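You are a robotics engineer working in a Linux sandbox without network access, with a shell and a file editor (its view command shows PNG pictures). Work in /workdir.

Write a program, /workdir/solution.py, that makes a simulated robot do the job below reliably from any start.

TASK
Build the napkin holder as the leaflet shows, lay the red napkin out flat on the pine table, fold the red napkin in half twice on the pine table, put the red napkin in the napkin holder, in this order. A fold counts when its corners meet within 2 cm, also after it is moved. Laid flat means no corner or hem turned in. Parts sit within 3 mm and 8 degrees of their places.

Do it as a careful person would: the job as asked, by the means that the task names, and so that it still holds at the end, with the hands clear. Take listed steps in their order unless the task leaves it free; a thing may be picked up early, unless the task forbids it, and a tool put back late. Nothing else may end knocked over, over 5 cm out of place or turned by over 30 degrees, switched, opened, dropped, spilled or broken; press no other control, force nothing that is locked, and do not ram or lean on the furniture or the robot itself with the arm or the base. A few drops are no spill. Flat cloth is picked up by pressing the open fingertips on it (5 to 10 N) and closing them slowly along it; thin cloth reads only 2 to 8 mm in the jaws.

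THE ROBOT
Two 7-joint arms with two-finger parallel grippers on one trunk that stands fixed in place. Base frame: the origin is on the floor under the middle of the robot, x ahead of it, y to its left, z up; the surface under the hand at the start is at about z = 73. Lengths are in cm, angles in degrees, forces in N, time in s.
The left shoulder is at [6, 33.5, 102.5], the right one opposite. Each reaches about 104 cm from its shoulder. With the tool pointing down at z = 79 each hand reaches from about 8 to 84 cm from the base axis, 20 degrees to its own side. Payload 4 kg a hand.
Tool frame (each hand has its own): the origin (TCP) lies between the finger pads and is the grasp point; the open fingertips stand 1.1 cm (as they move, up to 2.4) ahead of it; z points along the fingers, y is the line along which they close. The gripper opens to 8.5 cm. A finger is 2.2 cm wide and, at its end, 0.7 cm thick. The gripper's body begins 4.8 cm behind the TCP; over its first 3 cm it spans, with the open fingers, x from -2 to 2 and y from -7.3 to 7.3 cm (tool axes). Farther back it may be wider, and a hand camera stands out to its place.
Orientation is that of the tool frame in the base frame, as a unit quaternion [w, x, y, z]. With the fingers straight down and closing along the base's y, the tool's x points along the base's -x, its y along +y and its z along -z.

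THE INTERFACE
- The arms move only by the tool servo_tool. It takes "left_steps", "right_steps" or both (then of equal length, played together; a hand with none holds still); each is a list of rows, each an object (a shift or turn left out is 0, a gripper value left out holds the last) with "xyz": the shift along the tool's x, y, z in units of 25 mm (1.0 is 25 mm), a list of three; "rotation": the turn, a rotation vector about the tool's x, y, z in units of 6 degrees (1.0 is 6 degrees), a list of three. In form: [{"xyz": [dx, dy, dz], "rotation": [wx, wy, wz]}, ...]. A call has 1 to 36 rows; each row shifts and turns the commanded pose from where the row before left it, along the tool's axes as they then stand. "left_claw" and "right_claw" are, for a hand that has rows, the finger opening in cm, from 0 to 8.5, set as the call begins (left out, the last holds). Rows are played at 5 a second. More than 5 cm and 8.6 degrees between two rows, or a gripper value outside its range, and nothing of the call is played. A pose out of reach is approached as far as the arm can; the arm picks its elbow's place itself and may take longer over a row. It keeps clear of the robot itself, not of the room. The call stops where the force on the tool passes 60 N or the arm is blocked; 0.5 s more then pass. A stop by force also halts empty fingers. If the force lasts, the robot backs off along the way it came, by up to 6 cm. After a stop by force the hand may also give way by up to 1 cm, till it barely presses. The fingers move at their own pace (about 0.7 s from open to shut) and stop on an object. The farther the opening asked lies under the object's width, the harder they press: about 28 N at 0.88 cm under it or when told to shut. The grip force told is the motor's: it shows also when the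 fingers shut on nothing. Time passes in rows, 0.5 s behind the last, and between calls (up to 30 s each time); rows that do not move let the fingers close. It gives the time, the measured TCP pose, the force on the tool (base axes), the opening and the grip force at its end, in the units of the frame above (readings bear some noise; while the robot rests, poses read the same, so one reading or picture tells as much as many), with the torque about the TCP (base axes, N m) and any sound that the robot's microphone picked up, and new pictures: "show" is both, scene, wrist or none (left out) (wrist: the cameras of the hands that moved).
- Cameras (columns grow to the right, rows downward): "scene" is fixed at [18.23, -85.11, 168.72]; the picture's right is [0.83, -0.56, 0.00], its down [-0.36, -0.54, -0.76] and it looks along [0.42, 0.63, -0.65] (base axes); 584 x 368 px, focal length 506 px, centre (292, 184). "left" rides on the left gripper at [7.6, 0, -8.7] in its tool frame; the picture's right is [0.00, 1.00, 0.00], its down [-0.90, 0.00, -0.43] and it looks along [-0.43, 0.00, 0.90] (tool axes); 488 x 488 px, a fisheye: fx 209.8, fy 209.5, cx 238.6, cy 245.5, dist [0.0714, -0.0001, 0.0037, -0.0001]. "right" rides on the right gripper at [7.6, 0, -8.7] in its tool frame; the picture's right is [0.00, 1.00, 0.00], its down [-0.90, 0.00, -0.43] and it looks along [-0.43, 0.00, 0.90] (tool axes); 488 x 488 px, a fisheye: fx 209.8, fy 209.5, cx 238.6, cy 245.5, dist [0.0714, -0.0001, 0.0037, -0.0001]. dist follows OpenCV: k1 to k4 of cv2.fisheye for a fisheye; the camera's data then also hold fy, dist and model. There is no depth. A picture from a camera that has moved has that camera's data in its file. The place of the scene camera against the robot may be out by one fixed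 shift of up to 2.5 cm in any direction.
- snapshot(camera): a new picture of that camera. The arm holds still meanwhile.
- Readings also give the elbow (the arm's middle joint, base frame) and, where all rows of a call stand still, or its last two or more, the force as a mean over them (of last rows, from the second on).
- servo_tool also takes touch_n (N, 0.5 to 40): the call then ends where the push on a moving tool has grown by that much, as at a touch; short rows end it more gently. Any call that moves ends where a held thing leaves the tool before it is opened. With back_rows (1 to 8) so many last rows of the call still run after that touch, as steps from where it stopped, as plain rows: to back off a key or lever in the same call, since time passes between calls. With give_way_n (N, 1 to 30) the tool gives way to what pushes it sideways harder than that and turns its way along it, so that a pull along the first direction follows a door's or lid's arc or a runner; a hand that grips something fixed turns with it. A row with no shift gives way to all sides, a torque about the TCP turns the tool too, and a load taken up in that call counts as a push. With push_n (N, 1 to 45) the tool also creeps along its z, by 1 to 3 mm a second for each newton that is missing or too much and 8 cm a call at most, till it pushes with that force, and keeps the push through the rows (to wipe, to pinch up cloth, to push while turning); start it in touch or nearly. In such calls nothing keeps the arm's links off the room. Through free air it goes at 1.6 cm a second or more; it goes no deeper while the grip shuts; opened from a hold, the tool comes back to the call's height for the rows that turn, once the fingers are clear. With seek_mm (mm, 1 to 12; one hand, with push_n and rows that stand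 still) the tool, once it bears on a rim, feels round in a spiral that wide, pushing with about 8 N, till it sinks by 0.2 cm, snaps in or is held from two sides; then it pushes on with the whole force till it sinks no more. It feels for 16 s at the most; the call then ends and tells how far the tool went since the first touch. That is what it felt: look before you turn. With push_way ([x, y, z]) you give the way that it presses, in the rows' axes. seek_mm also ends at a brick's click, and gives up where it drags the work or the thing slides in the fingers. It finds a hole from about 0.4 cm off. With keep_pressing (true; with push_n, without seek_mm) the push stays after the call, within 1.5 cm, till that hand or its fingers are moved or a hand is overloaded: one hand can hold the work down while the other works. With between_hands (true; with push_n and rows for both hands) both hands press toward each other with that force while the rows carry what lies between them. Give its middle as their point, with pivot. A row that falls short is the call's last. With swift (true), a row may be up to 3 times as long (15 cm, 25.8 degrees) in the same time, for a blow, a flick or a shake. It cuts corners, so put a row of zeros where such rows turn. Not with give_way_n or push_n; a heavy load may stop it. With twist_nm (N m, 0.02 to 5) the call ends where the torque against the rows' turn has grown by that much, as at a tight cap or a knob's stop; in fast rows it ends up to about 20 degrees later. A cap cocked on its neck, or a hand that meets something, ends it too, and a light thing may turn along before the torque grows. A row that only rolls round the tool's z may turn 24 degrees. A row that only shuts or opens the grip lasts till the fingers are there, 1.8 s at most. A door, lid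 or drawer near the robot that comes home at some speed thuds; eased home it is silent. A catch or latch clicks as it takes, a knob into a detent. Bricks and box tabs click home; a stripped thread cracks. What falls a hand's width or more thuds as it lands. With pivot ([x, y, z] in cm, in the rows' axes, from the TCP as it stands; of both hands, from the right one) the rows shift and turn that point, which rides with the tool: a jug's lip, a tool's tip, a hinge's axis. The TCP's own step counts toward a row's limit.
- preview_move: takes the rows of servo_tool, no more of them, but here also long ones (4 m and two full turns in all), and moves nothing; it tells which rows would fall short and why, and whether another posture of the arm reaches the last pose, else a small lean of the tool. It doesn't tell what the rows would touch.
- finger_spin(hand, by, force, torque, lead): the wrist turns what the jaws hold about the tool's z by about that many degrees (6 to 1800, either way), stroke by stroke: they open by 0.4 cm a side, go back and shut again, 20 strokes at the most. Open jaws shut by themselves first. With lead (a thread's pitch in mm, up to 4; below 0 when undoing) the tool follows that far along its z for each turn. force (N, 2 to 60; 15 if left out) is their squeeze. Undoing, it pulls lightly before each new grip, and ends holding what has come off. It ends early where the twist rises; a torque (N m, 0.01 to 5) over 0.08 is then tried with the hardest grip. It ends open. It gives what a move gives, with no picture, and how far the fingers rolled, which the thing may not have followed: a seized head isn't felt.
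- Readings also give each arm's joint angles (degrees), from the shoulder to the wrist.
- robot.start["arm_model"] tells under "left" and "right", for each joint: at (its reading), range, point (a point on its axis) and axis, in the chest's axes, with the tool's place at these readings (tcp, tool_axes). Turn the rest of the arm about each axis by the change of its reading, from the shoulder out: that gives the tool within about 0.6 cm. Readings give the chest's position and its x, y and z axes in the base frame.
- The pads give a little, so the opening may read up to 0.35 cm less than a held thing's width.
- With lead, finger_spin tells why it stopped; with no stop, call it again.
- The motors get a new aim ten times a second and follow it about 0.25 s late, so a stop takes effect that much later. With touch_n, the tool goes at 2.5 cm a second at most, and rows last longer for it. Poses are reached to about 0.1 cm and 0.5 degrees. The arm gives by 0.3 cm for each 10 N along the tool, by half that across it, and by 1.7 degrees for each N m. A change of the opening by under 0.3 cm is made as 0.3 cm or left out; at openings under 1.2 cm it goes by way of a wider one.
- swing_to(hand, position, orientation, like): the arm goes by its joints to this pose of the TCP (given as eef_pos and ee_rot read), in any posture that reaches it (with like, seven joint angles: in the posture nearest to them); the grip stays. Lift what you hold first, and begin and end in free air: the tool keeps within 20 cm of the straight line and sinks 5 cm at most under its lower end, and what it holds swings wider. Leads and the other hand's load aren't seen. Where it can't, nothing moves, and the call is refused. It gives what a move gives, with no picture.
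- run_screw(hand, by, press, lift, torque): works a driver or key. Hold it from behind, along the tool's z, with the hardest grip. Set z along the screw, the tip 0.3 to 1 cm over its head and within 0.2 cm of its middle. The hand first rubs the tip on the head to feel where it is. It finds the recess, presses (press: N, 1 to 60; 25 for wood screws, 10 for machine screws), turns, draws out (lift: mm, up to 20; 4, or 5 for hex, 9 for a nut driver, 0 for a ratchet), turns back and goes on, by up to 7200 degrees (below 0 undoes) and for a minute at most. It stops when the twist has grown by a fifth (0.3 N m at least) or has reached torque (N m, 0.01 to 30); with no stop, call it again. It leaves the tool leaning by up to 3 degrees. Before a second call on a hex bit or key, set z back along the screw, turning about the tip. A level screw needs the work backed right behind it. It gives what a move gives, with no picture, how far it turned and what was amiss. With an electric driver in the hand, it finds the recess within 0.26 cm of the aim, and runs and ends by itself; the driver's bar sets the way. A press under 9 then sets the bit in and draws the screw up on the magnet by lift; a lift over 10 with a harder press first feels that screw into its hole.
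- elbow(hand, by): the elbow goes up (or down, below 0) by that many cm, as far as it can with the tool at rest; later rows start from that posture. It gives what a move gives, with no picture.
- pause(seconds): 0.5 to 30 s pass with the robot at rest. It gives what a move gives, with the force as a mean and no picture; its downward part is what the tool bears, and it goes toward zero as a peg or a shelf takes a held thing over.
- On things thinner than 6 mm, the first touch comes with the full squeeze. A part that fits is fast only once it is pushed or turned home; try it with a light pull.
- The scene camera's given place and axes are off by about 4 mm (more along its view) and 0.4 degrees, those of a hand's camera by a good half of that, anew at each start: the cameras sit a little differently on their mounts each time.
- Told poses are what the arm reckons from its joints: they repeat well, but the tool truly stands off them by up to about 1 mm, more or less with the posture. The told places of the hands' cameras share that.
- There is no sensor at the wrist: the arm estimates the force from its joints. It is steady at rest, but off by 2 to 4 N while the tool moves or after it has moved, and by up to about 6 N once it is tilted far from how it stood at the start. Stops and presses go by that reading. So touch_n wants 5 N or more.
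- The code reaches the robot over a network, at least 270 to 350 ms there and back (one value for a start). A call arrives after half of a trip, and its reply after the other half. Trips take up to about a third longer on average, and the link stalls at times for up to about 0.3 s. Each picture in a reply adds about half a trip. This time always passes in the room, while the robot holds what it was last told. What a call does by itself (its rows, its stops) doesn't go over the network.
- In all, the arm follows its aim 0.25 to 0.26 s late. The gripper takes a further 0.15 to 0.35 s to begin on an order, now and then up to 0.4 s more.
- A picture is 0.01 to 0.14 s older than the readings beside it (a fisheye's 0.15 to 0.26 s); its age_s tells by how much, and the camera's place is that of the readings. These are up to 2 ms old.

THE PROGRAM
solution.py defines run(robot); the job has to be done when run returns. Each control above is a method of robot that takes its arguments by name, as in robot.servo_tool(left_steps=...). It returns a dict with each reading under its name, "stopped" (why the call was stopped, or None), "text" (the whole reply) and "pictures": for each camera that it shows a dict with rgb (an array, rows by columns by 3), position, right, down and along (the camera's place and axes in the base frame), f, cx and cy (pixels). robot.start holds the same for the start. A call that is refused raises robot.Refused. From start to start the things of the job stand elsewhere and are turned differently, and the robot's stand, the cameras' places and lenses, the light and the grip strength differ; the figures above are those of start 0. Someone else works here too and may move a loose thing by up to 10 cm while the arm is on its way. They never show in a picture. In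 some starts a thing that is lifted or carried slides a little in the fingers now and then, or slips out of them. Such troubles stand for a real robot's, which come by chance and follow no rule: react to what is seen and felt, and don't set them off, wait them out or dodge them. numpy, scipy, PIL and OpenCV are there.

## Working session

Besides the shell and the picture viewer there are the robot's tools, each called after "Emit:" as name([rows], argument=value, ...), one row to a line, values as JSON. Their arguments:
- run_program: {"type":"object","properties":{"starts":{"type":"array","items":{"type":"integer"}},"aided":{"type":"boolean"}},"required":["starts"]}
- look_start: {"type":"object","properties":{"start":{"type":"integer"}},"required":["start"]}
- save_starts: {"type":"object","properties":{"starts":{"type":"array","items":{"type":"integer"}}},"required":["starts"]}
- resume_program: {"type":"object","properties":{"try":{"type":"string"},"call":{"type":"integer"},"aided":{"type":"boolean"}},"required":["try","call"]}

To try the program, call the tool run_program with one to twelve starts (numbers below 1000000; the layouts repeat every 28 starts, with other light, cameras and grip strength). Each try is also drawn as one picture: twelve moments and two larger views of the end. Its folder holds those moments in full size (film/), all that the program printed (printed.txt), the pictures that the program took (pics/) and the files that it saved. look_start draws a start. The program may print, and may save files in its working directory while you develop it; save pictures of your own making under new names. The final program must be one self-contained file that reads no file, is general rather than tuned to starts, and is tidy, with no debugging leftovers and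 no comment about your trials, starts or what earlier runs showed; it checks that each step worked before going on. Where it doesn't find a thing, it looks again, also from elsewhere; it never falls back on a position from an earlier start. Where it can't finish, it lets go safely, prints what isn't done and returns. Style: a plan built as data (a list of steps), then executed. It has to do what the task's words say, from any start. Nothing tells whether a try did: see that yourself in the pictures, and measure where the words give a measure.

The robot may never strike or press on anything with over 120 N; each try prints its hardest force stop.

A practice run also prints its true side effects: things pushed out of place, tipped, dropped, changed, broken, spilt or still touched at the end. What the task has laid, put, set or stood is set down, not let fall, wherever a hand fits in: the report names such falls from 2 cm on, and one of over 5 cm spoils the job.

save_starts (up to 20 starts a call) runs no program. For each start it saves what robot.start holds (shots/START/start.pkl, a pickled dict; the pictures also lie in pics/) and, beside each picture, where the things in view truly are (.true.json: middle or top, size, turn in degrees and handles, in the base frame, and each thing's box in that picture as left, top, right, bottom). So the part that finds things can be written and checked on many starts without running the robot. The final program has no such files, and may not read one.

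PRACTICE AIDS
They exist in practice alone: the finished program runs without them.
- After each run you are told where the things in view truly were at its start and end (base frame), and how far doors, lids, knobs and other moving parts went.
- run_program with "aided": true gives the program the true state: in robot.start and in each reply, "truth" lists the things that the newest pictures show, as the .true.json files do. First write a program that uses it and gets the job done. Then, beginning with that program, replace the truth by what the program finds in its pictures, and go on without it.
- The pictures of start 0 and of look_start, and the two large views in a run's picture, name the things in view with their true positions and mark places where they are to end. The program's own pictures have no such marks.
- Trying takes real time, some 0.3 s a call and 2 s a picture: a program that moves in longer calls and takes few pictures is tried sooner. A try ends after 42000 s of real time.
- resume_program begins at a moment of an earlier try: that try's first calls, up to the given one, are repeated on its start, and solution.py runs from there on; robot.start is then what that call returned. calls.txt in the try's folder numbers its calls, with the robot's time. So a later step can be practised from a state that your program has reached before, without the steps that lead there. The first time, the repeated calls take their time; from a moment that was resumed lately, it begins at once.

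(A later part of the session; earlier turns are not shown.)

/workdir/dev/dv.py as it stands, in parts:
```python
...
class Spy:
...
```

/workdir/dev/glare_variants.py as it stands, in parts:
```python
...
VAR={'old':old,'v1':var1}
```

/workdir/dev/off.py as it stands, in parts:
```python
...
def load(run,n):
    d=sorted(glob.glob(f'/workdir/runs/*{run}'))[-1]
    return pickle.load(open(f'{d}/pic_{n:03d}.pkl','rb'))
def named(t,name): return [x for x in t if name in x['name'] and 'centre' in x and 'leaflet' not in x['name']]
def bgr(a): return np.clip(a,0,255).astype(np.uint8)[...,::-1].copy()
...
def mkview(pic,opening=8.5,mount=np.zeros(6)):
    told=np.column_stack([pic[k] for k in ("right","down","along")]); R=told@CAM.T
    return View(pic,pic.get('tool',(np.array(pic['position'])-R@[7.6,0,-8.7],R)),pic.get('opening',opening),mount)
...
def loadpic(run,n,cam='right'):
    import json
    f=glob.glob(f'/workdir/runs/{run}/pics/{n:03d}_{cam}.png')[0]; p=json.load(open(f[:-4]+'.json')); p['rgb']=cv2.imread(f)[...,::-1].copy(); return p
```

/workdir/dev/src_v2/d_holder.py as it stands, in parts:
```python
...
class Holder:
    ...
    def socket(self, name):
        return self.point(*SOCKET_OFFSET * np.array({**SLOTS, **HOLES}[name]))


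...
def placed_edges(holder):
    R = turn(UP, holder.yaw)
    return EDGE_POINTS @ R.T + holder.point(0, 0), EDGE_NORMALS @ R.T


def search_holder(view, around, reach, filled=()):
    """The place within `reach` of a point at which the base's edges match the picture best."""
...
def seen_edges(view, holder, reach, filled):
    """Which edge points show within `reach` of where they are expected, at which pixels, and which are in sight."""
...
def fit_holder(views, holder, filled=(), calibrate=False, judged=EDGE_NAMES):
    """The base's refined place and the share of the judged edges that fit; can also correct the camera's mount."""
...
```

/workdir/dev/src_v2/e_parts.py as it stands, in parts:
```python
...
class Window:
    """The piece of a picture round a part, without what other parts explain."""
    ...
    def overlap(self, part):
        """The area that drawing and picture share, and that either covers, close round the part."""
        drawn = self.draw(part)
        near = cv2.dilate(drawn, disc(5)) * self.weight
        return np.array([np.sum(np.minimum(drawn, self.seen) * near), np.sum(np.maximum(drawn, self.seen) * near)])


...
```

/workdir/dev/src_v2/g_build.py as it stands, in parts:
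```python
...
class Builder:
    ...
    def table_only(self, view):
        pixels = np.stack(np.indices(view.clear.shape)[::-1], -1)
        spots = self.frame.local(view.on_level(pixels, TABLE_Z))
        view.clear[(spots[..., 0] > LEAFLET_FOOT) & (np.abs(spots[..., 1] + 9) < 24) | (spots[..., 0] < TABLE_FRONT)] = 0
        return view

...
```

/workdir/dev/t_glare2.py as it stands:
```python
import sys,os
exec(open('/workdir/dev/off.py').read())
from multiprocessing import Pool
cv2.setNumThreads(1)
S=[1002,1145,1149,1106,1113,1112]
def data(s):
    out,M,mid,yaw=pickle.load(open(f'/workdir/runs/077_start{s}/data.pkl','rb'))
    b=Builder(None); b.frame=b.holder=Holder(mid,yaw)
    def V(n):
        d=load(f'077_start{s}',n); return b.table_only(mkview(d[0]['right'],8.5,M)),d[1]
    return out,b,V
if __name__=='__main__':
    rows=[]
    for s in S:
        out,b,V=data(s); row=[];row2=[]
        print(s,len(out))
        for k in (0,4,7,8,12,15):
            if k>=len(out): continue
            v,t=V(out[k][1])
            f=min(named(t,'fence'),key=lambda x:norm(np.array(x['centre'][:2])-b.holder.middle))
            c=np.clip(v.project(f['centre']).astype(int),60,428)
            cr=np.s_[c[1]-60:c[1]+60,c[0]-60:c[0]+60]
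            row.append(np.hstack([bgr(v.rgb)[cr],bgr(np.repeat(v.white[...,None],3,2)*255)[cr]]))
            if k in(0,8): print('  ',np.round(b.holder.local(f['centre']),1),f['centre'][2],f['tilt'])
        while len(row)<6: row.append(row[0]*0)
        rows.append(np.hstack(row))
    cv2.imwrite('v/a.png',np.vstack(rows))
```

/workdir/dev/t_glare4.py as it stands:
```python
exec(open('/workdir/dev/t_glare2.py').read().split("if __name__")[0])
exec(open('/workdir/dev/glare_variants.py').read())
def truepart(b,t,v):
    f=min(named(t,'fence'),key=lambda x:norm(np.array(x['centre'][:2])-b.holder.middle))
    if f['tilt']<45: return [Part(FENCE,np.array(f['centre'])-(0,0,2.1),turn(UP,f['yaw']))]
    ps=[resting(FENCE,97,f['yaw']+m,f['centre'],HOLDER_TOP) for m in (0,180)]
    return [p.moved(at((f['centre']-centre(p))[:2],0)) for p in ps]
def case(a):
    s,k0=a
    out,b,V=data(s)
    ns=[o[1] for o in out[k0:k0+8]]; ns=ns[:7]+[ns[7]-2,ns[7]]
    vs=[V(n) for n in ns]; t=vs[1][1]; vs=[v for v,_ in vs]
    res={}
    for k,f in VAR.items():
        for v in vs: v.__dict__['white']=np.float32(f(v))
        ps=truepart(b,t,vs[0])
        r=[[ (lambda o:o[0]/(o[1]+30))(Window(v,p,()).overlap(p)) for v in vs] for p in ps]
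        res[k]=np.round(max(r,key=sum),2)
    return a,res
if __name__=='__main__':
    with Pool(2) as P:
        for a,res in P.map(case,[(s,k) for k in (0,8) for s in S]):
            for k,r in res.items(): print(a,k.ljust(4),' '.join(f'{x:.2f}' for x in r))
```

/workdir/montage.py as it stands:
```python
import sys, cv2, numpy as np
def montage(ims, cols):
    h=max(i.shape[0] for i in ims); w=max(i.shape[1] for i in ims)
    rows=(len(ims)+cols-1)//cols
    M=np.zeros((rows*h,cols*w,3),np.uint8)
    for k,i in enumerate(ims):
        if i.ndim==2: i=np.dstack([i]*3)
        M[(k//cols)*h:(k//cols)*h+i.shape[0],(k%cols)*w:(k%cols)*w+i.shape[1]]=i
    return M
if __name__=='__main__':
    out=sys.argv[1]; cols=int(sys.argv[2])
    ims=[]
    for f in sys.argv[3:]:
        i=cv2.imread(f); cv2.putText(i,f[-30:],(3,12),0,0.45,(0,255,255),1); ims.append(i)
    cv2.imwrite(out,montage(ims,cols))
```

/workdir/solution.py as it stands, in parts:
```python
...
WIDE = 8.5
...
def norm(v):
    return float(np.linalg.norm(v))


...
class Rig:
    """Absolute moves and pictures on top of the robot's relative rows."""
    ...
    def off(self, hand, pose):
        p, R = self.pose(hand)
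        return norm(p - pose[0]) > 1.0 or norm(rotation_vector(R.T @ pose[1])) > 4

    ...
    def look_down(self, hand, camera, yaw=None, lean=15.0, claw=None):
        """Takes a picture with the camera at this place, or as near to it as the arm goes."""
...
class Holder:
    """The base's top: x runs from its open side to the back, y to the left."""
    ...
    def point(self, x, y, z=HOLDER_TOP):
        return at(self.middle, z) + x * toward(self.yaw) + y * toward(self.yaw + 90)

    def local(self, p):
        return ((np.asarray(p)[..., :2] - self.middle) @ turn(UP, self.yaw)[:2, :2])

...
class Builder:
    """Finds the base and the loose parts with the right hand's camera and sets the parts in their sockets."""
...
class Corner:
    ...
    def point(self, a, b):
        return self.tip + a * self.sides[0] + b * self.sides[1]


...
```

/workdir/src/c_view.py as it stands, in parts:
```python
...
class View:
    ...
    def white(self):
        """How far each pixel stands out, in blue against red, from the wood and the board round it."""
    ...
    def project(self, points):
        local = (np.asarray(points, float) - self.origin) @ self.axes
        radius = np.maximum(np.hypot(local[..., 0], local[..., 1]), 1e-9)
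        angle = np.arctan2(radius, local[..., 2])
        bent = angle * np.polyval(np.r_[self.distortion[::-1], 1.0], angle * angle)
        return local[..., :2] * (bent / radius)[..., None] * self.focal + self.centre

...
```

```bash
cd /workdir && cat dev/dv.py dev/build.py src/k_plan.py dev/pics.py; for s in 1140 1142 1148; do wc -l runs/076_start$s/calls.txt; cat runs/076_start$s/printed.txt | head; done; wc -l runs/076_start1141/calls.txt
```

```text
# development helpers: loads the sources, logs every call to log.txt
import glob, time, pickle
for _f in sorted(glob.glob('/workdir/src/*.py')): exec(compile(open(_f).read(),_f,'exec'))
class Spy:
    def __init__(s,robot):
        s._r=robot; s.start=robot.start; s.Refused=robot.Refused; s.truth=robot.start.get('truth'); s.n=0; s.t0=time.time(); s.f=open('log.txt','w')
        for c in HANDS:
            if c not in s.start['pictures']: s.start['pictures'][c]=s.snapshot(camera=c)['pictures'][c]
    def say(s,*a): print(*a,file=s.f,flush=True)
    def things(s,name): return [t for t in s.truth or [] if name in t['name']]
    def nap(s): return s.things('red napkin')[0]
    def corners(s): return np.array(s.nap()['own_corners'])
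    def __getattr__(s,name):
        def f(**kw):
            r=getattr(s._r,name)(**kw); s.n+=1
            if r.get('truth'):
                names={t['name'] for t in r['truth']}
                s.truth=r['truth']+[t for t in s.truth or [] if t['name'] not in names]
            hs=[h for h in HANDS if h+'_steps' in kw or kw.get('hand')==h]
            o={k:(len(v) if k.endswith('steps') else np.round(v,2).tolist() if not isinstance(v,(str,bool)) else v) for k,v in kw.items()}
            if 'left_eef_pos' in r: s.reading=r
            if 'clock' in r:
                s.say(s.n,name[:5],o,'t',r['clock'],'real',round(time.time()-s.t0),(r['stopped'] or '')[:90],*[f"| {h[0]} {r[h+'_eef_pos']} w {r[h+'_width']} g {r[h+'_grip_force']} F {r[h+'_contact_force']} T {r[h+'_ft_torque']} j {np.round(r[h+'_joint angles']).astype(int).tolist()}" for h in hs],*['## '+l[:200] for l in r['text'].split('\n') if not l.startswith(('clock','left_','right_','chest','left joints allow','right joints allow','stopped in row'))])
            else: s.say(s.n,name,o,r['text'][:200])
            if r['pictures']:
                s.last=r['pictures']
                for c,p in r['pictures'].items():
                    if c!='scene' and 'left_eef_pos' in r:
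                        w,x,y,z=r[c+'_ee_rot']; p['tool']=(np.array(r[c+'_eef_pos']),Rotation.from_quat([x,y,z,w]).as_matrix()); p['opening']=r[c+'_width']
                pickle.dump((r['pictures'],r.get('truth')),open(f'pic_{s.n:03d}.pkl','wb'))
            return r
        return f
def shot(spy,cam='scene',tag=''):
    r=spy.snapshot(camera=cam)
    if spy.things('red napkin'):
        c=spy.corners(); d=lambda a,b:round(norm(c[a]-c[b]),1)
        print(spy.n,tag,c.tolist(),spy.nap()['lies_open'],'top',spy.nap()['top_z'],'sides',d(0,1),d(1,2),d(2,3),d(3,0),'diag',d(0,2),d(1,3))
    return r['pictures'][cam]
SPY=None
def dbg(*a):
    if SPY: SPY.say('   >>',*a)
def top(v,mid,half=24,cell=0.1,z=73.1):
    return np.clip(v.sample(v.rgb,Grid(mid,half,cell).points(z)),0,255).astype(np.uint8)[::-1,::-1,::-1].copy()
def _P(xy): return tuple(int(round(x)) for x in (LAST['n']-LAST['g'].cells(xy))[::-1])
LAST={}
def draw(sp,v,half=24,mid=None,truth=None,tag=''):
    mid=sp.middle if mid is None else mid
    g=Grid(mid,half,0.125); im=top(v,mid,half,0.125); LAST.update(g=g,n=g.shape[0]-1,im=im); P=_P
    for c in sp.points:
        col=(0,255,0) if c.plain>0.4 else (255,200,0)
        if c.plain>0.08: cv2.putText(im,f'{c.plain:.2f}',P(c.point(-2,-2)),0,0.45,col,1)
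    for k,c in enumerate(truth if truth is not None else []): cv2.circle(im,P(c),2,(255,0,0),-1); cv2.putText(im,str(k),P(c),0,0.45,(255,255,255),1)
    a,b=sp.shortfall(); cv2.putText(im,f'{tag} {sp.area/SIDE**2:.2f} s{norm(a-b):.1f}',(4,16),0,0.55,(255,255,255),2)
    return im
def dbg_look(sp,v):
    if not SPY or sp.area<30: return
    np.save('mount.npy',v.mount)
    t=SPY.things('red napkin'); c=SPY.corners() if t else None
    im=draw(sp,v,truth=c,tag=f"{SPY.n} {t[0]['lies_open'] if t else ''}"); LAST['f']=f'top_{SPY.n:03d}.png'; cv2.imwrite(LAST['f'],im)
    if t:
        d=lambda a,b:round(norm(c[a]-c[b]),1)
        dbg('look',SPY.n,t[0]['lies_open'],'top',t[0]['top_z'],'err',corner_errors(c),'box',np.round(sp.lengths,1),np.round(sp.dents,1),'short',round(norm(np.subtract(*sp.shortfall())),1))
def dbg_pair(pair):
    if not SPY: return
    for h in pair: cv2.line(LAST['im'],_P(h.point-1.75*h.closing),_P(h.point+1.75*h.closing),(0,255,255),2)
    cv2.imwrite(LAST['f'],LAST['im'])
def dev_builder(rig,spy,built=False):
    b=Builder(rig); rig.call('snapshot',camera='scene'); h=[t for t in spy.truth if t['name']=='napkin holder' and 'centre' in t][0]
    b.holder=b.frame=Holder(np.array(h['centre'][:2]),h['yaw']+90)
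    if not built: rig.follow({'right':[PARK['right']]}); b.find_holder('left')
    b.filled=[*SLOTS,*HOLES]; globals()['FRAME']=b.frame
    return b
def dbg_scene(tag):
    if not SPY or not SPY.truth: return
    SPY.snapshot(camera='scene'); r=SPY.reading; c=SPY.corners(); o=[]
    for h in HANDS:
        w,x,y,z=r[h+'_ee_rot']; R=Rotation.from_quat([x,y,z,w]).as_matrix(); l=(c-r[h+'_eef_pos'])@R-(0,0,2.45); k=np.linalg.norm(l,axis=1).argmin(); o+=[int(k),np.round(l[k],1).tolist()]
    dbg(tag,SPY.n,*o,'z',c[:,2].tolist())
def corner_errors(c):
    """each corner's distance from the square that the best three (or two) fit"""
    best=None
    for k in range(4):
        w=unit((c[(k+1)%4]-c[k])[:2]); m=(c[k]+c[(k+1)%4])[:2]/2; n=across(w); n=n*np.sign((c.mean(0)[:2]-m)@n)
        q=np.roll([m-w*SIDE/2,m+w*SIDE/2,m+w*SIDE/2+n*SIDE,m-w*SIDE/2+n*SIDE],k,0); e=np.linalg.norm(np.c_[q,[73.1]*4]-c,axis=1)
        if best is None or e.sum()<best.sum(): best=e
    return np.round(best,1).tolist()
def fold_state():
    c=SPY.corners(); l=np.c_[FRAME.local(c),c[:,2]-73]; D=np.linalg.norm(c[:,None]-c,axis=-1); f=lambda a:' '.join(f'{x:.1f}' for x in a)
    if D.max()<15: m=l.mean(0)*(1,1,0); return f'max {D.max():.1f} at {f(m[:2])} : '+' | '.join(f(x) for x in l-m)
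    ps=((0,1),(3,2)) if D[0,1]<D[0,3] else ((0,3),(1,2))
    return ' | '.join(f'{a}-{b} {f(l[a]-l[b])}' for a,b in ps)
def dbg_fold(tag,snap=True):
    if not SPY or not SPY.truth: return
    if snap: SPY.snapshot(camera='scene')
    dbg(tag,SPY.n,fold_state(),'top',SPY.nap()['top_z'],'w',[SPY.reading[h+'_width'] for h in HANDS] if 'reading' in SPY.__dict__ else '')
def dbg_view(tag=None):
    if not SPY: return
    SPY.snapshot(camera='left')
    if tag: dbg_fold(tag,0)
def dbg_end(spy):
    spy.snapshot(camera='scene'); h=named(spy.truth,'napkin holder')[0]
    print('SEATED',sum(abs(t['foot_top_z'][0]-75)<0.15 and t['tilt']<3 for t in named(spy.truth,'fence')+named(spy.truth,'tree')),fold_state()[:24])
def dbg_if(c,*a):
    if c: dbg(*a,str(c)[:70])
import glob,re,ast,collections,sys
s=''.join(open(f).read() for f in sorted(glob.glob('/workdir/src/*.py')))
s='\n'.join(l for l in s.split('\n') if not l.strip().startswith('dbg')).replace('Refused as e:','Refused:')
tree=ast.parse(s); words=collections.Counter(re.findall(r'\w+',s))
names=[n.name for n in ast.walk(tree) if isinstance(n,(ast.FunctionDef,ast.ClassDef))]+[n.id for n in ast.walk(tree) if isinstance(n,ast.Name) and isinstance(n.ctx,ast.Store)]
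print('unused',[n for n in names if words[n]<2],'long',[i+1 for i,l in enumerate(s.split('\n')) if len(l)>125],len(s.split('\n')),'lines')
assert not re.search(r'dbg|SPY|FREE\b',s)
open('/workdir/dev/final.py','w').write(s)


# ---------------------------------------------------------------- the plan

@dataclass
class Step:
    """`act` does the step and tells whether it worked; if not, the plan goes on from `back` steps before it."""
    name: str
    act: callable
    back: int = 0
    tries: int = 2


def make_plan(builder, folder):
    fences = [Step(f"set a fence in the {slot} slot", partial(builder.fill, slot)) for slot in SLOTS]
    trees = [Step(f"set a tree in the {hole} hole", partial(builder.fill, hole)) for hole in HOLES]
    return [Step("find the holder's base", builder.begin),
            *fences,
            *trees,
            Step("see that the holder is complete", builder.is_complete, back=len(fences + trees), tries=3),
            Step("lay the napkin out flat", folder.lay_flat, tries=3),
            Step("fold the napkin in half", folder.fold_once, back=1, tries=10),
            Step("fold the napkin in half again", folder.fold_again, back=2, tries=5),
            Step("put the napkin in the holder", folder.put_in_holder, back=3, tries=3),
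            Step("see that the holder is still complete", builder.is_complete)]


def execute(plan, rig):
    """Works through the plan; gives the steps that aren't done."""
    index = 0
    while index < len(plan):
        step = plan[index]
        dbg('STEP', step.name)
        try:
            done = step.act()
        except (Trouble, rig.robot.Refused) as trouble:
            print(f"{step.name}: {trouble}")
            rig.put_down_all()
            done = False
        step.tries -= not done
        if not step.tries:
            break
        index += 1 if done else -step.back
    return plan[index:]


def run(robot):
    rig = Rig(robot)
    builder = Builder(rig)
    undone = execute(make_plan(builder, Folder(rig, builder)), rig)
    rig.put_down_all()
    print("Not done: " + "; ".join(step.name for step in undone) if undone else "All steps are done.")
# pics.py RUN cols scale from to [every]
import sys,glob,cv2
sys.path.insert(0,'/workdir'); from montage import montage
run=glob.glob(f'/workdir/runs/{sys.argv[1]}')[0]; cols=int(sys.argv[2]); sc=float(sys.argv[3]); a,b=int(sys.argv[4]),int(sys.argv[5]); ev=int(sys.argv[6]) if len(sys.argv)>6 else 1
T={int(l.split()[0]):l.split()[1] for l in open(run+'/calls.txt') if l[0].isdigit()}; ims=[]
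for f in sorted(glob.glob(run+'/pics/*.png'),key=lambda f:int(f.split('/')[-1].split('_')[0])):
    n=int(f.split('/')[-1].split('_')[0])
    if a<=n<=b:
        i=cv2.resize(cv2.imread(f),None,fx=sc,fy=sc,interpolation=cv2.INTER_AREA); cv2.putText(i,f'{n} {T.get(n)}',(3,14),0,0.5,(0,255,255),1); ims.append(i)
cv2.imwrite('/workdir/v/a.png',montage(ims[::ev],cols)); print(len(ims[::ev]))
1008 runs/076_start1140/calls.txt
All steps are done.
724 runs/076_start1142/calls.txt
All steps are done.
520 runs/076_start1148/calls.txt
All steps are done.
385 runs/076_start1141/calls.txt
```

```bash
cd /workdir && cat > dev/sol_glare2.py <<'EOF'
exec(open('/workdir/dev/off.py').read())
import os,re
S=int(re.search(r'start(\d+)',os.getcwd()).group(1))
def run(robot):
    global SPY
    SPY=spy=Spy(robot); rig=Rig(spy); b=Builder(rig)
    _,M,mid,yaw=pickle.load(open(f'/workdir/runs/077_start{S}/data.pkl','rb')); b.frame=b.holder=Holder(mid,yaw); rig.mounts['right']=M
    rig.look_down('right',b.holder.point(6,1,96),claw=WIDE)
    f=min(named(spy.truth,'fence'),key=lambda x:norm(np.array(x['centre'][:2])-mid)); c=b.holder.local(f['centre']); out=[]
    for dx,dy,z in ((4,4,93),(4,0,93),(4,-4,93),(8,-4,93),(8,0,93),(8,4,93),(11,4,96),(11,-1,96),(11,-6,96),(6,3,90),(6,-3,90),(2,0,90)):
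        rig.look_down('right',b.holder.point(c[0]+dx,c[1]+dy,z),claw=WIDE); out.append(((dx,dy,z),spy.n))
    pickle.dump((out,M,mid,yaw),open('data.pkl','wb'))
EOF
cp dev/sol_glare2.py solution.py; python dev/pics.py 076_start1140 10 0.33 200 1008 2
```

```text
81
```

Emit:
resume_program(try="077_start1145", call=63, aided=true)

```text
start 1145: the program ran to its end; ended at 147 s after 27 calls; force stops 0; side effects: none; picture: runs/078_start1145/film.png
truly, at the start (base frame, cm): napkin holder middle [63.3, -0.6, 75.0], turned -87.0 degrees; long picket fence middle [73.6, -23.9, 76.3], turned 28.0 degrees; long picket fence middle [60.3, -22.9, 76.3], turned 100.0 degrees; long picket fence middle [66.5, -23.2, 76.3], turned -87.0 degrees; turned green tree middle [70.1, -38.4, 74.3], turned -170.0 degrees; turned green tree middle [61.2, -36.3, 76.2], turned 165.0 degrees; turned green tree middle [54.5, -19.2, 77.4], turned -30.0 degrees; turned green tree middle [45.9, -25.3, 76.2], turned 12.0 degrees; red napkin middle [67.9, 32.5, 74.5], its own corners [[70.3, 36.4, 73.1], [75.3, 29.3, 73.4], [72.6, 20.1, 73.1], [56.8, 39.3, 73.1]], 34% lying open; pine table top [61.2, -22.0, 73.0], turned -87.0 degrees; napkin holder top [63.3, -0.6, 75.8], turned -87.0 degrees; brown project board middle [63.7, -8.8, 73.6], turned -87.0 degrees
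truly, at the end (base frame, cm): napkin holder middle [63.3, -0.6, 75.0], turned -87.0 degrees; long picket fence middle [59.5, -5.7, 76.4], turned 25.0 degrees; long picket fence middle [60.3, -22.9, 76.3], turned 100.0 degrees; long picket fence middle [66.5, -23.2, 76.3], turned -87.0 degrees; turned green tree middle [70.1, -38.4, 74.3], turned -170.0 degrees; turned green tree middle [61.2, -36.3, 76.2], turned 165.0 degrees; turned green tree middle [54.5, -19.2, 77.4], turned -30.0 degrees; turned green tree middle [45.9, -25.3, 76.2], turned 12.0 degrees; red napkin middle [67.9, 32.5, 74.5], its own corners [[70.3, 36.4, 73.1], [75.3, 29.3, 73.4], [72.6, 20.1, 73.1], [56.8, 39.3, 73.1]], 34% lying open; pine table top [61.2, -22.0, 73.0], turned -87.0 degrees; napkin holder top [63.3, -0.6, 75.8], turned -87.0 degrees; brown project board middle [63.7, -8.8, 73.6], turned -87.0 degrees; napkin holder leaflet middle [91.2, -16.5, 86.3], turned -88.0 degrees
```

Emit:
resume_program(try="077_start1106", call=63, aided=true)

```text
start 1106: the program ran to its end; ended at 154 s after 27 calls; force stops 0; side effects: none; picture: runs/079_start1106/film.png
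truly, at the start (base frame, cm): napkin holder middle [65.2, -10.3, 75.0], turned -88.0 degrees; long picket fence middle [78.3, -29.6, 76.3], turned 93.0 degrees; long picket fence middle [73.2, -32.8, 76.3], turned -88.0 degrees; long picket fence middle [68.0, -33.0, 76.3], turned -88.0 degrees; turned green tree middle [62.8, -35.7, 77.4], turned 69.0 degrees; turned green tree middle [68.9, -44.1, 76.2], turned 151.0 degrees; turned green tree middle [54.5, -36.5, 77.4], turned 168.0 degrees; turned green tree middle [48.9, -35.6, 76.2], turned 84.0 degrees; red napkin middle [67.3, 22.0, 74.9], its own corners [[70.7, 26.0, 73.1], [73.5, 18.5, 73.3], [69.5, 11.4, 73.1], [58.7, 30.3, 73.3]], 31% lying open; pine table top [62.8, -31.7, 73.0], turned -88.0 degrees; napkin holder top [65.2, -10.3, 75.8], turned -88.0 degrees; brown project board middle [65.4, -18.6, 73.6], turned -88.0 degrees
truly, at the end (base frame, cm): napkin holder middle [65.2, -10.3, 75.0], turned -88.0 degrees; long picket fence middle [78.3, -29.6, 76.3], turned 93.0 degrees; long picket fence middle [59.9, -12.4, 76.4], turned 70.0 degrees; long picket fence middle [68.0, -33.0, 76.3], turned -88.0 degrees; turned green tree middle [62.8, -35.7, 77.4], turned 69.0 degrees; turned green tree middle [68.9, -44.1, 76.2], turned 151.0 degrees; turned green tree middle [54.5, -36.5, 77.4], turned 168.0 degrees; turned green tree middle [48.9, -35.6, 76.2], turned 84.0 degrees; red napkin middle [67.3, 22.0, 74.9], its own corners [[70.7, 26.0, 73.1], [73.5, 18.5, 73.3], [69.5, 11.4, 73.1], [58.7, 30.3, 73.3]], 31% lying open; pine table top [62.8, -31.7, 73.0], turned -88.0 degrees; napkin holder top [65.2, -10.3, 75.8], turned -88.0 degrees; brown project board middle [65.4, -18.6, 73.6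], turned -88.0 degrees; napkin holder leaflet middle [92.0, -17.2, 86.3], turned -87.0 degrees; carton leaflet middle [64.6, 74.8, 86.3], turned -88.0 degrees
```

View /workdir/v/a.png

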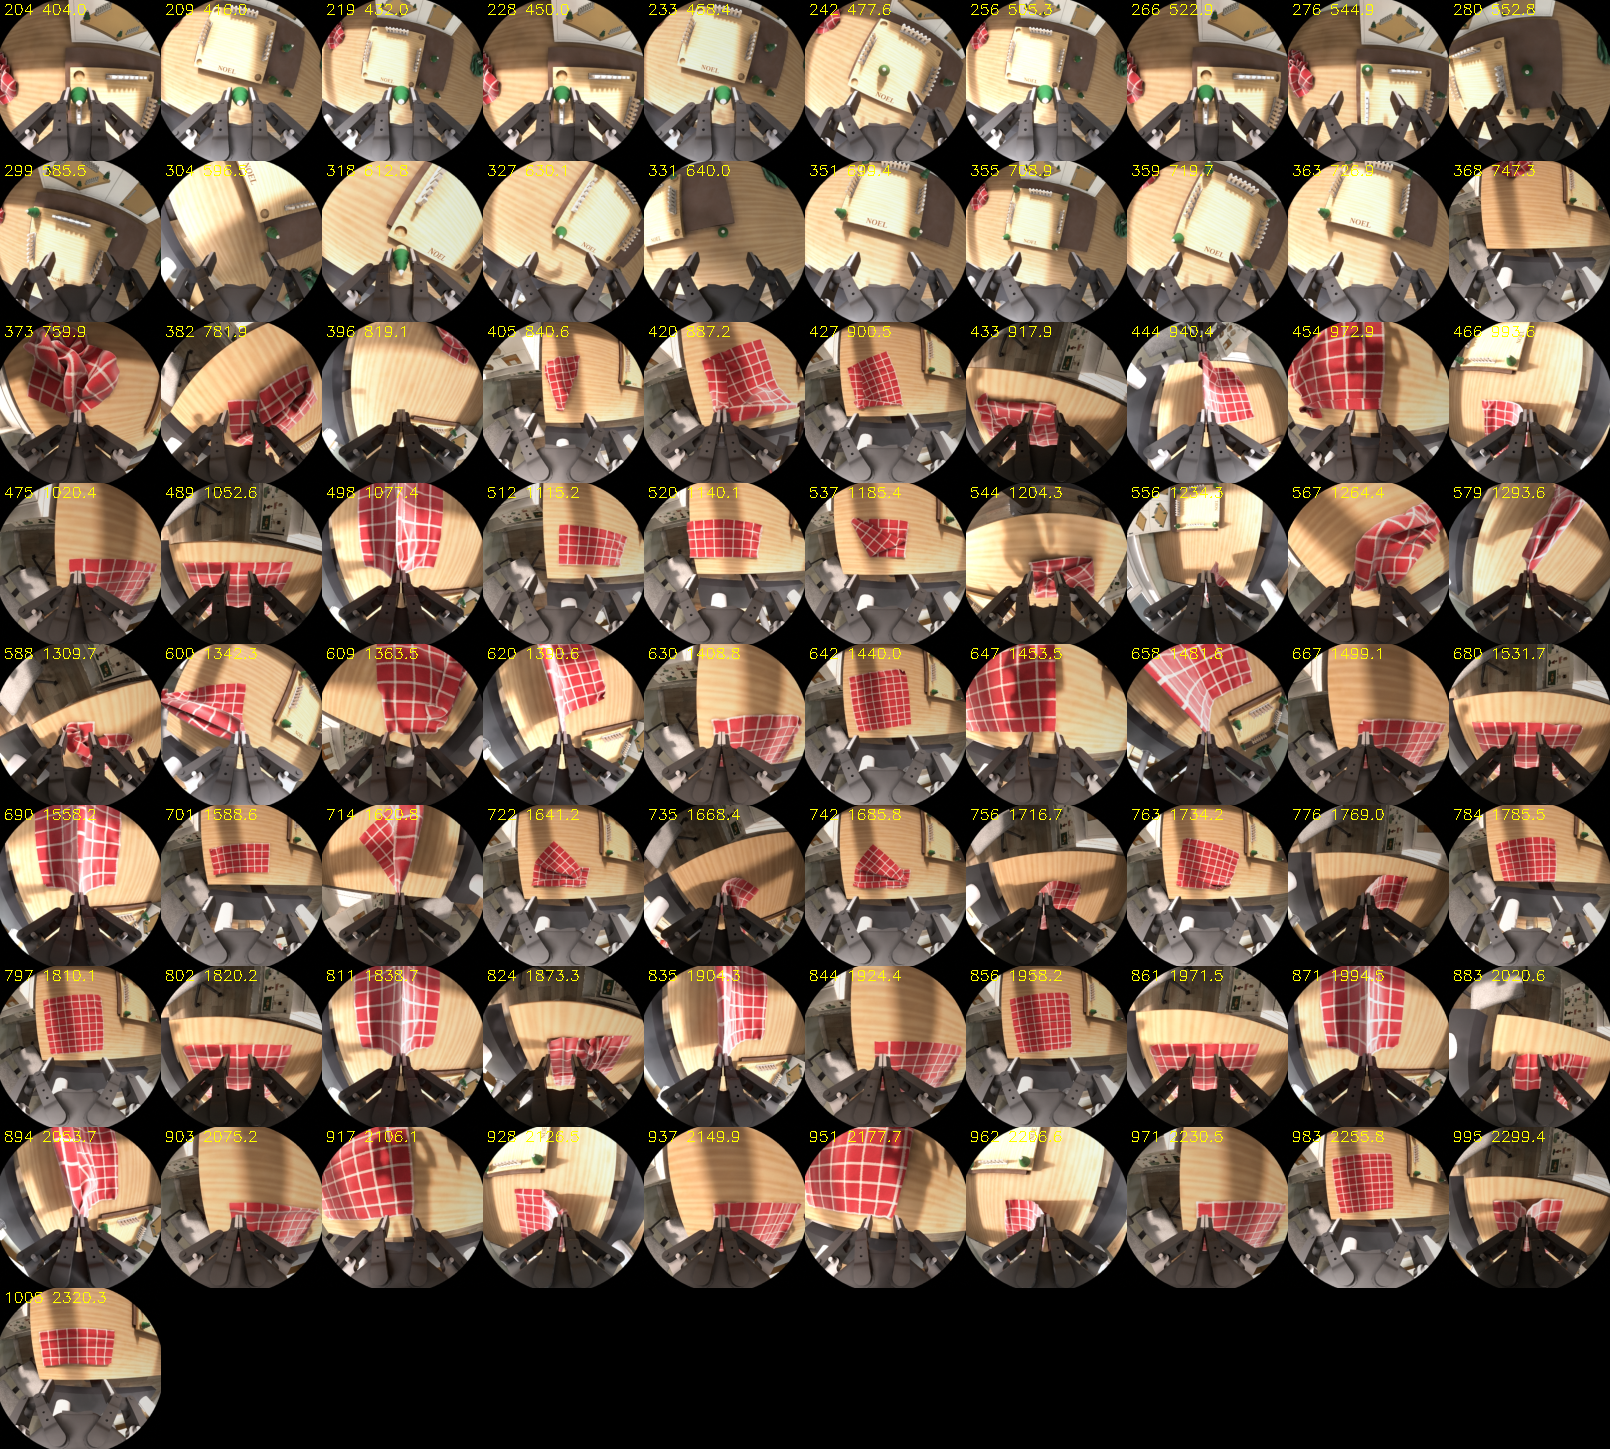

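```bash
cd /workdir && cp dev/final_v2.py solution.py; head -3 runs/076_start1140/calls.txt; tail -4 runs/076_start1140/calls.txt; ls runs/076_start1140; ls runs/076_start1140/pics | grep png | sort -n | tail -20 | tr '\n' ' '; ls runs/076_start1140/film; for s in 1141 1142 1148; do tail -1 runs/076_start$s/calls.txt; ls runs/076_start$s/pics | grep png | sort -n | tail -1; done
```

```text
1 5.5 s servo_tool
2 10.8 s servo_tool
3 11.1 s snapshot
1005 2320.3 s snapshot
1006 2322.3 s servo_tool
1007 2322.7 s snapshot
1008 2326.0 s servo_tool
calls.txt
film
film.png
pics
printed.txt
solution.py
986_left.png 995_left.png 996_right.png 1005_left.png 1007_left.png 1013_left.png 1016_left.png 1029_left.png 1031_left.png 1038_left.png 1041_left.png 1047_left.png 1050_left.png 1057_right.png 1059_right.png 1069_left.png 1072_right.png 1074_right.png 1076_right.png 1078_right.png 00_0s.png
01_51s.png
02_111s.png
03_224s.png
04_345s.png
05_536s.png
06_735s.png
07_913s.png
08_1133s.png
09_1550s.png
10_1908s.png
11_2326s.png
385 836.7 s servo_tool
433_right.png
724 1691.4 s servo_tool
786_right.png
520 1153.3 s servo_tool
576_right.png
```

View /workdir/runs/076_start1140/film.png

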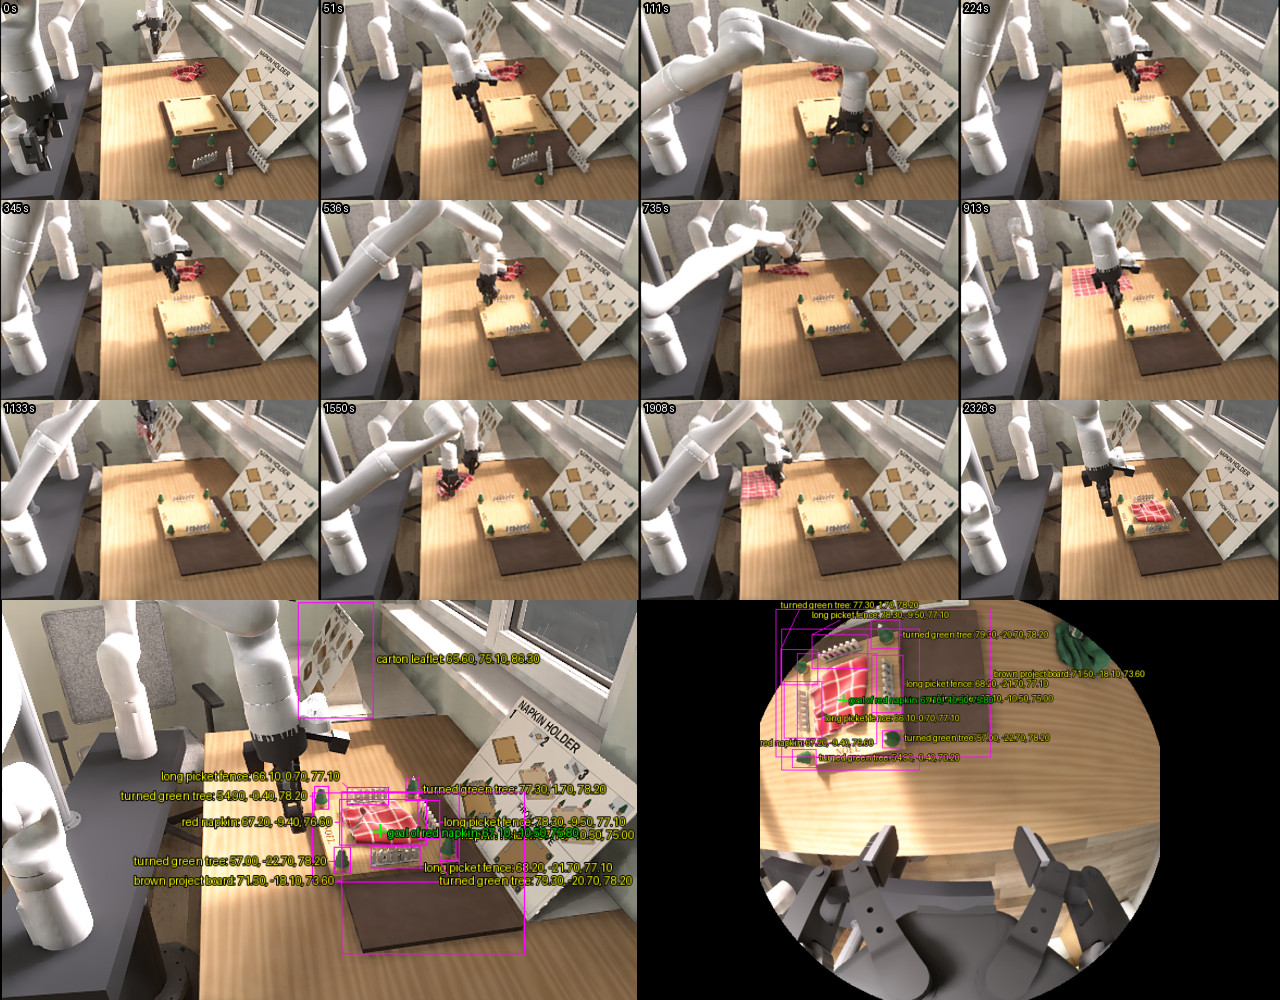

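```bash
cd /workdir && cat > dev/t_glare5.py <<'EOF'
exec(open('/workdir/dev/t_glare4.py').read().split("def case")[0])
def data2(run):
    out,M,mid,yaw=pickle.load(open(f'/workdir/runs/{run}/data.pkl','rb'))
    b=Builder(None); b.frame=b.holder=Holder(mid,yaw)
    def V(n):
        d=load(run,n); return b.table_only(mkview(d[0]['right'],8.5,M)),d[1]
    return out,b,V
if __name__=='__main__':
  rows=[]
  for run in ('078_start1145','079_start1106'):
    out,b,V=data2(run); vs=[V(n) for _,n in out]; t=vs[1][1]; vs=[v for v,_ in vs]
    print([o[0] for o in out])
    for k,f in VAR.items():
        for v in vs: v.__dict__['white']=np.float32(f(v))
        ps=truepart(b,t,vs[0])
        r=[[ (lambda o:o[0]/(o[1]+30))(Window(v,p,()).overlap(p)) for v in vs] for p in ps]
        print(run,k,np.round(max(r,key=sum),2))
        crs=[np.s_[c[1]-60:c[1]+60,c[0]-60:c[0]+60] for c in (np.clip(v.project(ps[0].middle).astype(int),60,428) for v in vs)]
        if k=='old': rows.append(np.hstack([bgr(v.rgb)[c] for v,c in zip(vs,crs)]))
        rows.append(np.hstack([bgr(np.repeat(v.white[...,None],3,2)*255)[c] for v,c in zip(vs,crs)]))
  cv2.imwrite('v/a.png',np.vstack(rows))
EOF
python dev/t_glare5.py
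```

```text
[(4, 4, 93), (4, 0, 93), (4, -4, 93), (8, -4, 93), (8, 0, 93), (8, 4, 93), (11, 4, 96), (11, -1, 96), (11, -6, 96), (6, 3, 90), (6, -3, 90), (2, 0, 90)]
078_start1145 old [0.44 0.06 0.12 0.32 0.81 0.58 0.61 0.28 0.5  0.45 0.3  0.14]
078_start1145 v1 [0.29 0.29 0.38 0.74 0.73 0.52 0.63 0.39 0.59 0.46 0.5  0.31]
[(4, 4, 93), (4, 0, 93), (4, -4, 93), (8, -4, 93), (8, 0, 93), (8, 4, 93), (11, 4, 96), (11, -1, 96), (11, -6, 96), (6, 3, 90), (6, -3, 90), (2, 0, 90)]
079_start1106 old [0.1  0.35 0.11 0.75 0.83 0.86 0.86 0.77 0.58 0.86 0.57 0.69]
079_start1106 v1 [0.17 0.25 0.25 0.75 0.82 0.86 0.86 0.78 0.65 0.86 0.63 0.6 ]
```

View /workdir/v/a.png

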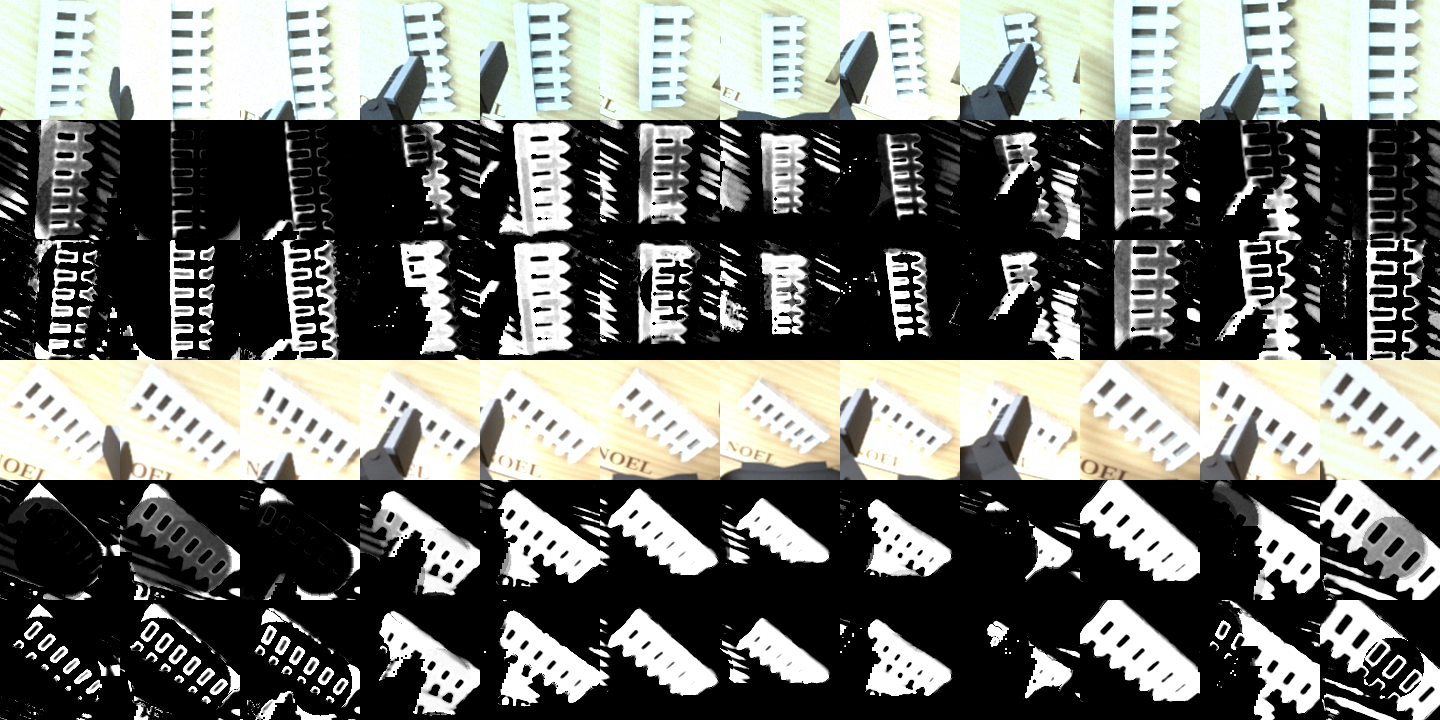

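```bash
cd /workdir && cat src/d_holder.py
```

```text
# ---------------------------------------------------------------- finding the holder's base

HOLDER_TOP = 75.8
HOLDER_HALF = 13.2
SOCKET_OFFSET = 11.2
SOCKET_DEPTH = 0.8
SLOT_HALF = (5.05, 0.73)
HOLE_RADIUS = 1.27
SLOTS = {"back": (1, 0), "left": (0, 1), "right": (0, -1)}
HOLES = {"back left": (1, 1), "back right": (1, -1), "front left": (-1, 1), "front right": (-1, -1)}


@dataclass
class Holder:
    """The base's top: x runs from its open side to the back, y to the left."""
    middle: np.ndarray
    yaw: float

    def point(self, x, y, z=HOLDER_TOP):
        return at(self.middle, z) + x * toward(self.yaw) + y * toward(self.yaw + 90)

    def local(self, p):
        return ((np.asarray(p)[..., :2] - self.middle) @ turn(UP, self.yaw)[:2, :2])

    def socket(self, name):
        return self.point(*SOCKET_OFFSET * np.array({**SLOTS, **HOLES}[name]))


def holder_edges():
    """Points on the edges of the base's top, their normals toward the top's bright wood, and what they outline."""
    edges, names = [], []

    def rectangle(name, middle, half, side):
        for axis, sign in itertools.product((0, 1), (-1, 1)):
            normal, along = sign * np.eye(2)[axis], np.eye(2)[1 - axis]
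            span = half[1 - axis] - 0.3
            for s in np.linspace(-span, span, max(4, int(span / 0.3))):
                edges.append(np.r_[middle + normal * half[axis] + along * s, side * normal])
                names.append(name)

    rectangle("base", np.zeros(2), (HOLDER_HALF, HOLDER_HALF), -1)
    for name, (x, y) in SLOTS.items():
        rectangle(name, SOCKET_OFFSET * np.array([x, y]), SLOT_HALF[::-1] if x else SLOT_HALF, 1)
    for (name, place), angle in itertools.product(HOLES.items(), range(0, 360, 12)):
        normal = toward(angle)[:2]
        edges.append(np.r_[SOCKET_OFFSET * np.array(place) + HOLE_RADIUS * normal, normal])
        names.append(name)
    return *np.pad(np.reshape(edges, (-1, 2, 2)), ((0, 0), (0, 0), (0, 1))).transpose(1, 0, 2), np.array(names)


EDGE_POINTS, EDGE_NORMALS, EDGE_NAMES = holder_edges()


def placed_edges(holder):
    R = turn(UP, holder.yaw)
    return EDGE_POINTS @ R.T + holder.point(0, 0), EDGE_NORMALS @ R.T


def search_holder(view, around, reach, filled=()):
    """The place within `reach` of a point at which the base's edges match the picture best."""
    grid, kernel = Grid(around, reach + 20, 0.3), Grid((0, 0), 19.5, 0.3)
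    points = grid.points(HOLDER_TOP)
    slopes = np.array(np.gradient(cv2.GaussianBlur(view.sample(view.shade, points), (0, 0), 1.0)))
    slopes *= view.sample(view.clear, points) / (np.hypot(*slopes) + 0.04)
    bare, best = ~np.isin(EDGE_NAMES, filled), (-np.inf, None)
    for yaw in np.arange(-40, 41, 1.5):
        edge, normals = (values[bare] for values in placed_edges(Holder(np.zeros(2), yaw)))
        weights = np.zeros((2,) + kernel.shape, np.float32)
        weights[(slice(None), *np.rint(kernel.cells(edge)).astype(int).T)] = normals[:, :2].T
        score = sum(cv2.matchTemplate(slope, weight, cv2.TM_CCORR) for slope, weight in zip(slopes, weights))
        cell = np.unravel_index(score.argmax(), score.shape)
        if score[cell] > best[0]:
            best = (score[cell], Holder(grid.xy(cell) - kernel.corner, yaw))
    return best[1]


def seen_edges(view, holder, reach, filled):
    """Which edge points show within `reach` of where they are expected, at which pixels, and which are in sight."""
    points, normals = placed_edges(holder)
    offsets = np.arange(-reach, reach + 0.01, 0.03)
    lines = points[:, None] + offsets[:, None] * normals[:, None]
    rise = ndimage.gaussian_filter1d(view.sample(view.shade, lines), 2, order=1, mode="nearest") / 0.03
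    peak = rise.argmax(1)
    clear = (view.sample(view.clear, lines).min(1) > 0.9) & ~np.isin(EDGE_NAMES, filled)
    found = np.flatnonzero(clear & (rise.max(1) > 0.3) & (peak > 1) & (peak < len(offsets) - 2))
    return found, view.project(lines[found, peak[found]]), np.flatnonzero(clear)


def fit_holder(views, holder, filled=(), calibrate=False, judged=EDGE_NAMES):
    """The base's refined place and the share of the judged edges that fit; can also correct the camera's mount."""
    def misses(x):
        points, normals = placed_edges(Holder(x[:2], x[2]))
        if calibrate:
            for view in views:
                view.set_mount(x[3:])
        return np.concatenate([np.sum((view.on_level(pixels, HOLDER_TOP) - points[found]) * normals[found], 1)
                               for view, (found, pixels, _) in zip(views, seen)] + [(x - prior) * firmness])

    x = prior = np.r_[holder.middle, holder.yaw, views[0].mount if calibrate else []]
    firmness = np.array([0.1, 0.1, 0.05] + [0.15] * 6)[:len(x)]
    for reach in (0.9, 0.5, 0.3):
        seen = [seen_edges(view, Holder(x[:2], x[2]), reach, filled) for view in views]
        x = optimize.least_squares(misses, x, loss="cauchy", f_scale=reach / 6).x
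    found, in_sight = (np.isin(EDGE_NAMES[np.concatenate([edges[k] for edges in seen])], judged) for k in (0, 2))
    return Holder(x[:2], x[2]), np.sum(found & (np.abs(misses(x)[:len(found)]) < 0.1)) / max(in_sight.sum(), 20)
```

```bash
cd /workdir && cat > dev/t_aim.py <<'EOF'
exec(open('/workdir/dev/off.py').read())
RUN='076_start1140'
ns=sorted(int(f.split('/')[-1].split('_')[0]) for f in glob.glob(f'runs/{RUN}/pics/*_right.png')); print(ns[:6],[n for n in ns if 170<n<300])
vs=[mkview(loadpic(RUN,n)) for n in ns[1:4]]; H,sh=fit_holder(vs,search_holder(vs[0],(65,-10),20),calibrate=True); M=vs[0].mount; print(H,sh,M)
ims=[]
for n in (204,228,266):
    v=mkview(loadpic(RUN,n),2.4,M); H0=Holder(np.array([67.1,-10.5]),H.yaw)
    h,share=fit_holder([v],H0,['back','left','right'],judged=['back left']); print(n,h,share)
    c=v.project(h.socket('back left')).astype(int); S=6
    im=cv2.resize(bgr(v.rgb)[c[1]-40:c[1]+40,c[0]-40:c[0]+40],None,fx=S,fy=S,interpolation=cv2.INTER_CUBIC)
    found,px,_=seen_edges(v,h,0.3,[])
    for q in v.project(placed_edges(h)[0]): cv2.circle(im,tuple(((q-c+40.5)*S).astype(int)),1,(255,0,0),-1)
    for q in px: cv2.circle(im,tuple(((q-c+40.5)*S).astype(int)),2,(0,0,255),-1)
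    ims.append(im)
cv2.imwrite('v/a.png',np.hstack(ims))
EOF
python dev/t_aim.py
```

```text
[0, 14, 17, 20, 23, 25] [178, 180, 192, 195, 197, 204, 207, 209, 216, 219, 221, 228, 230, 233, 240, 242, 254, 256, 259, 266, 274, 276, 278, 280, 292, 299]
Holder(middle=array([70.69822799, -9.56883762]), yaw=np.float64(5.26592866907223)) 0.8571428571428571 [ 0.05303189  0.13450437  0.37476292  0.28809787 -0.0933424  -0.24049571]
204 Holder(middle=array([ 67.27052269, -10.27739253]), yaw=np.float64(5.493130185874747)) 0.23333333333333334
228 Holder(middle=array([ 67.30809638, -10.31367144]), yaw=np.float64(5.437351806116278)) 0.23333333333333334
266 Holder(middle=array([ 67.33128252, -10.38167609]), yaw=np.float64(5.396374820888501)) 0.5666666666666667
```

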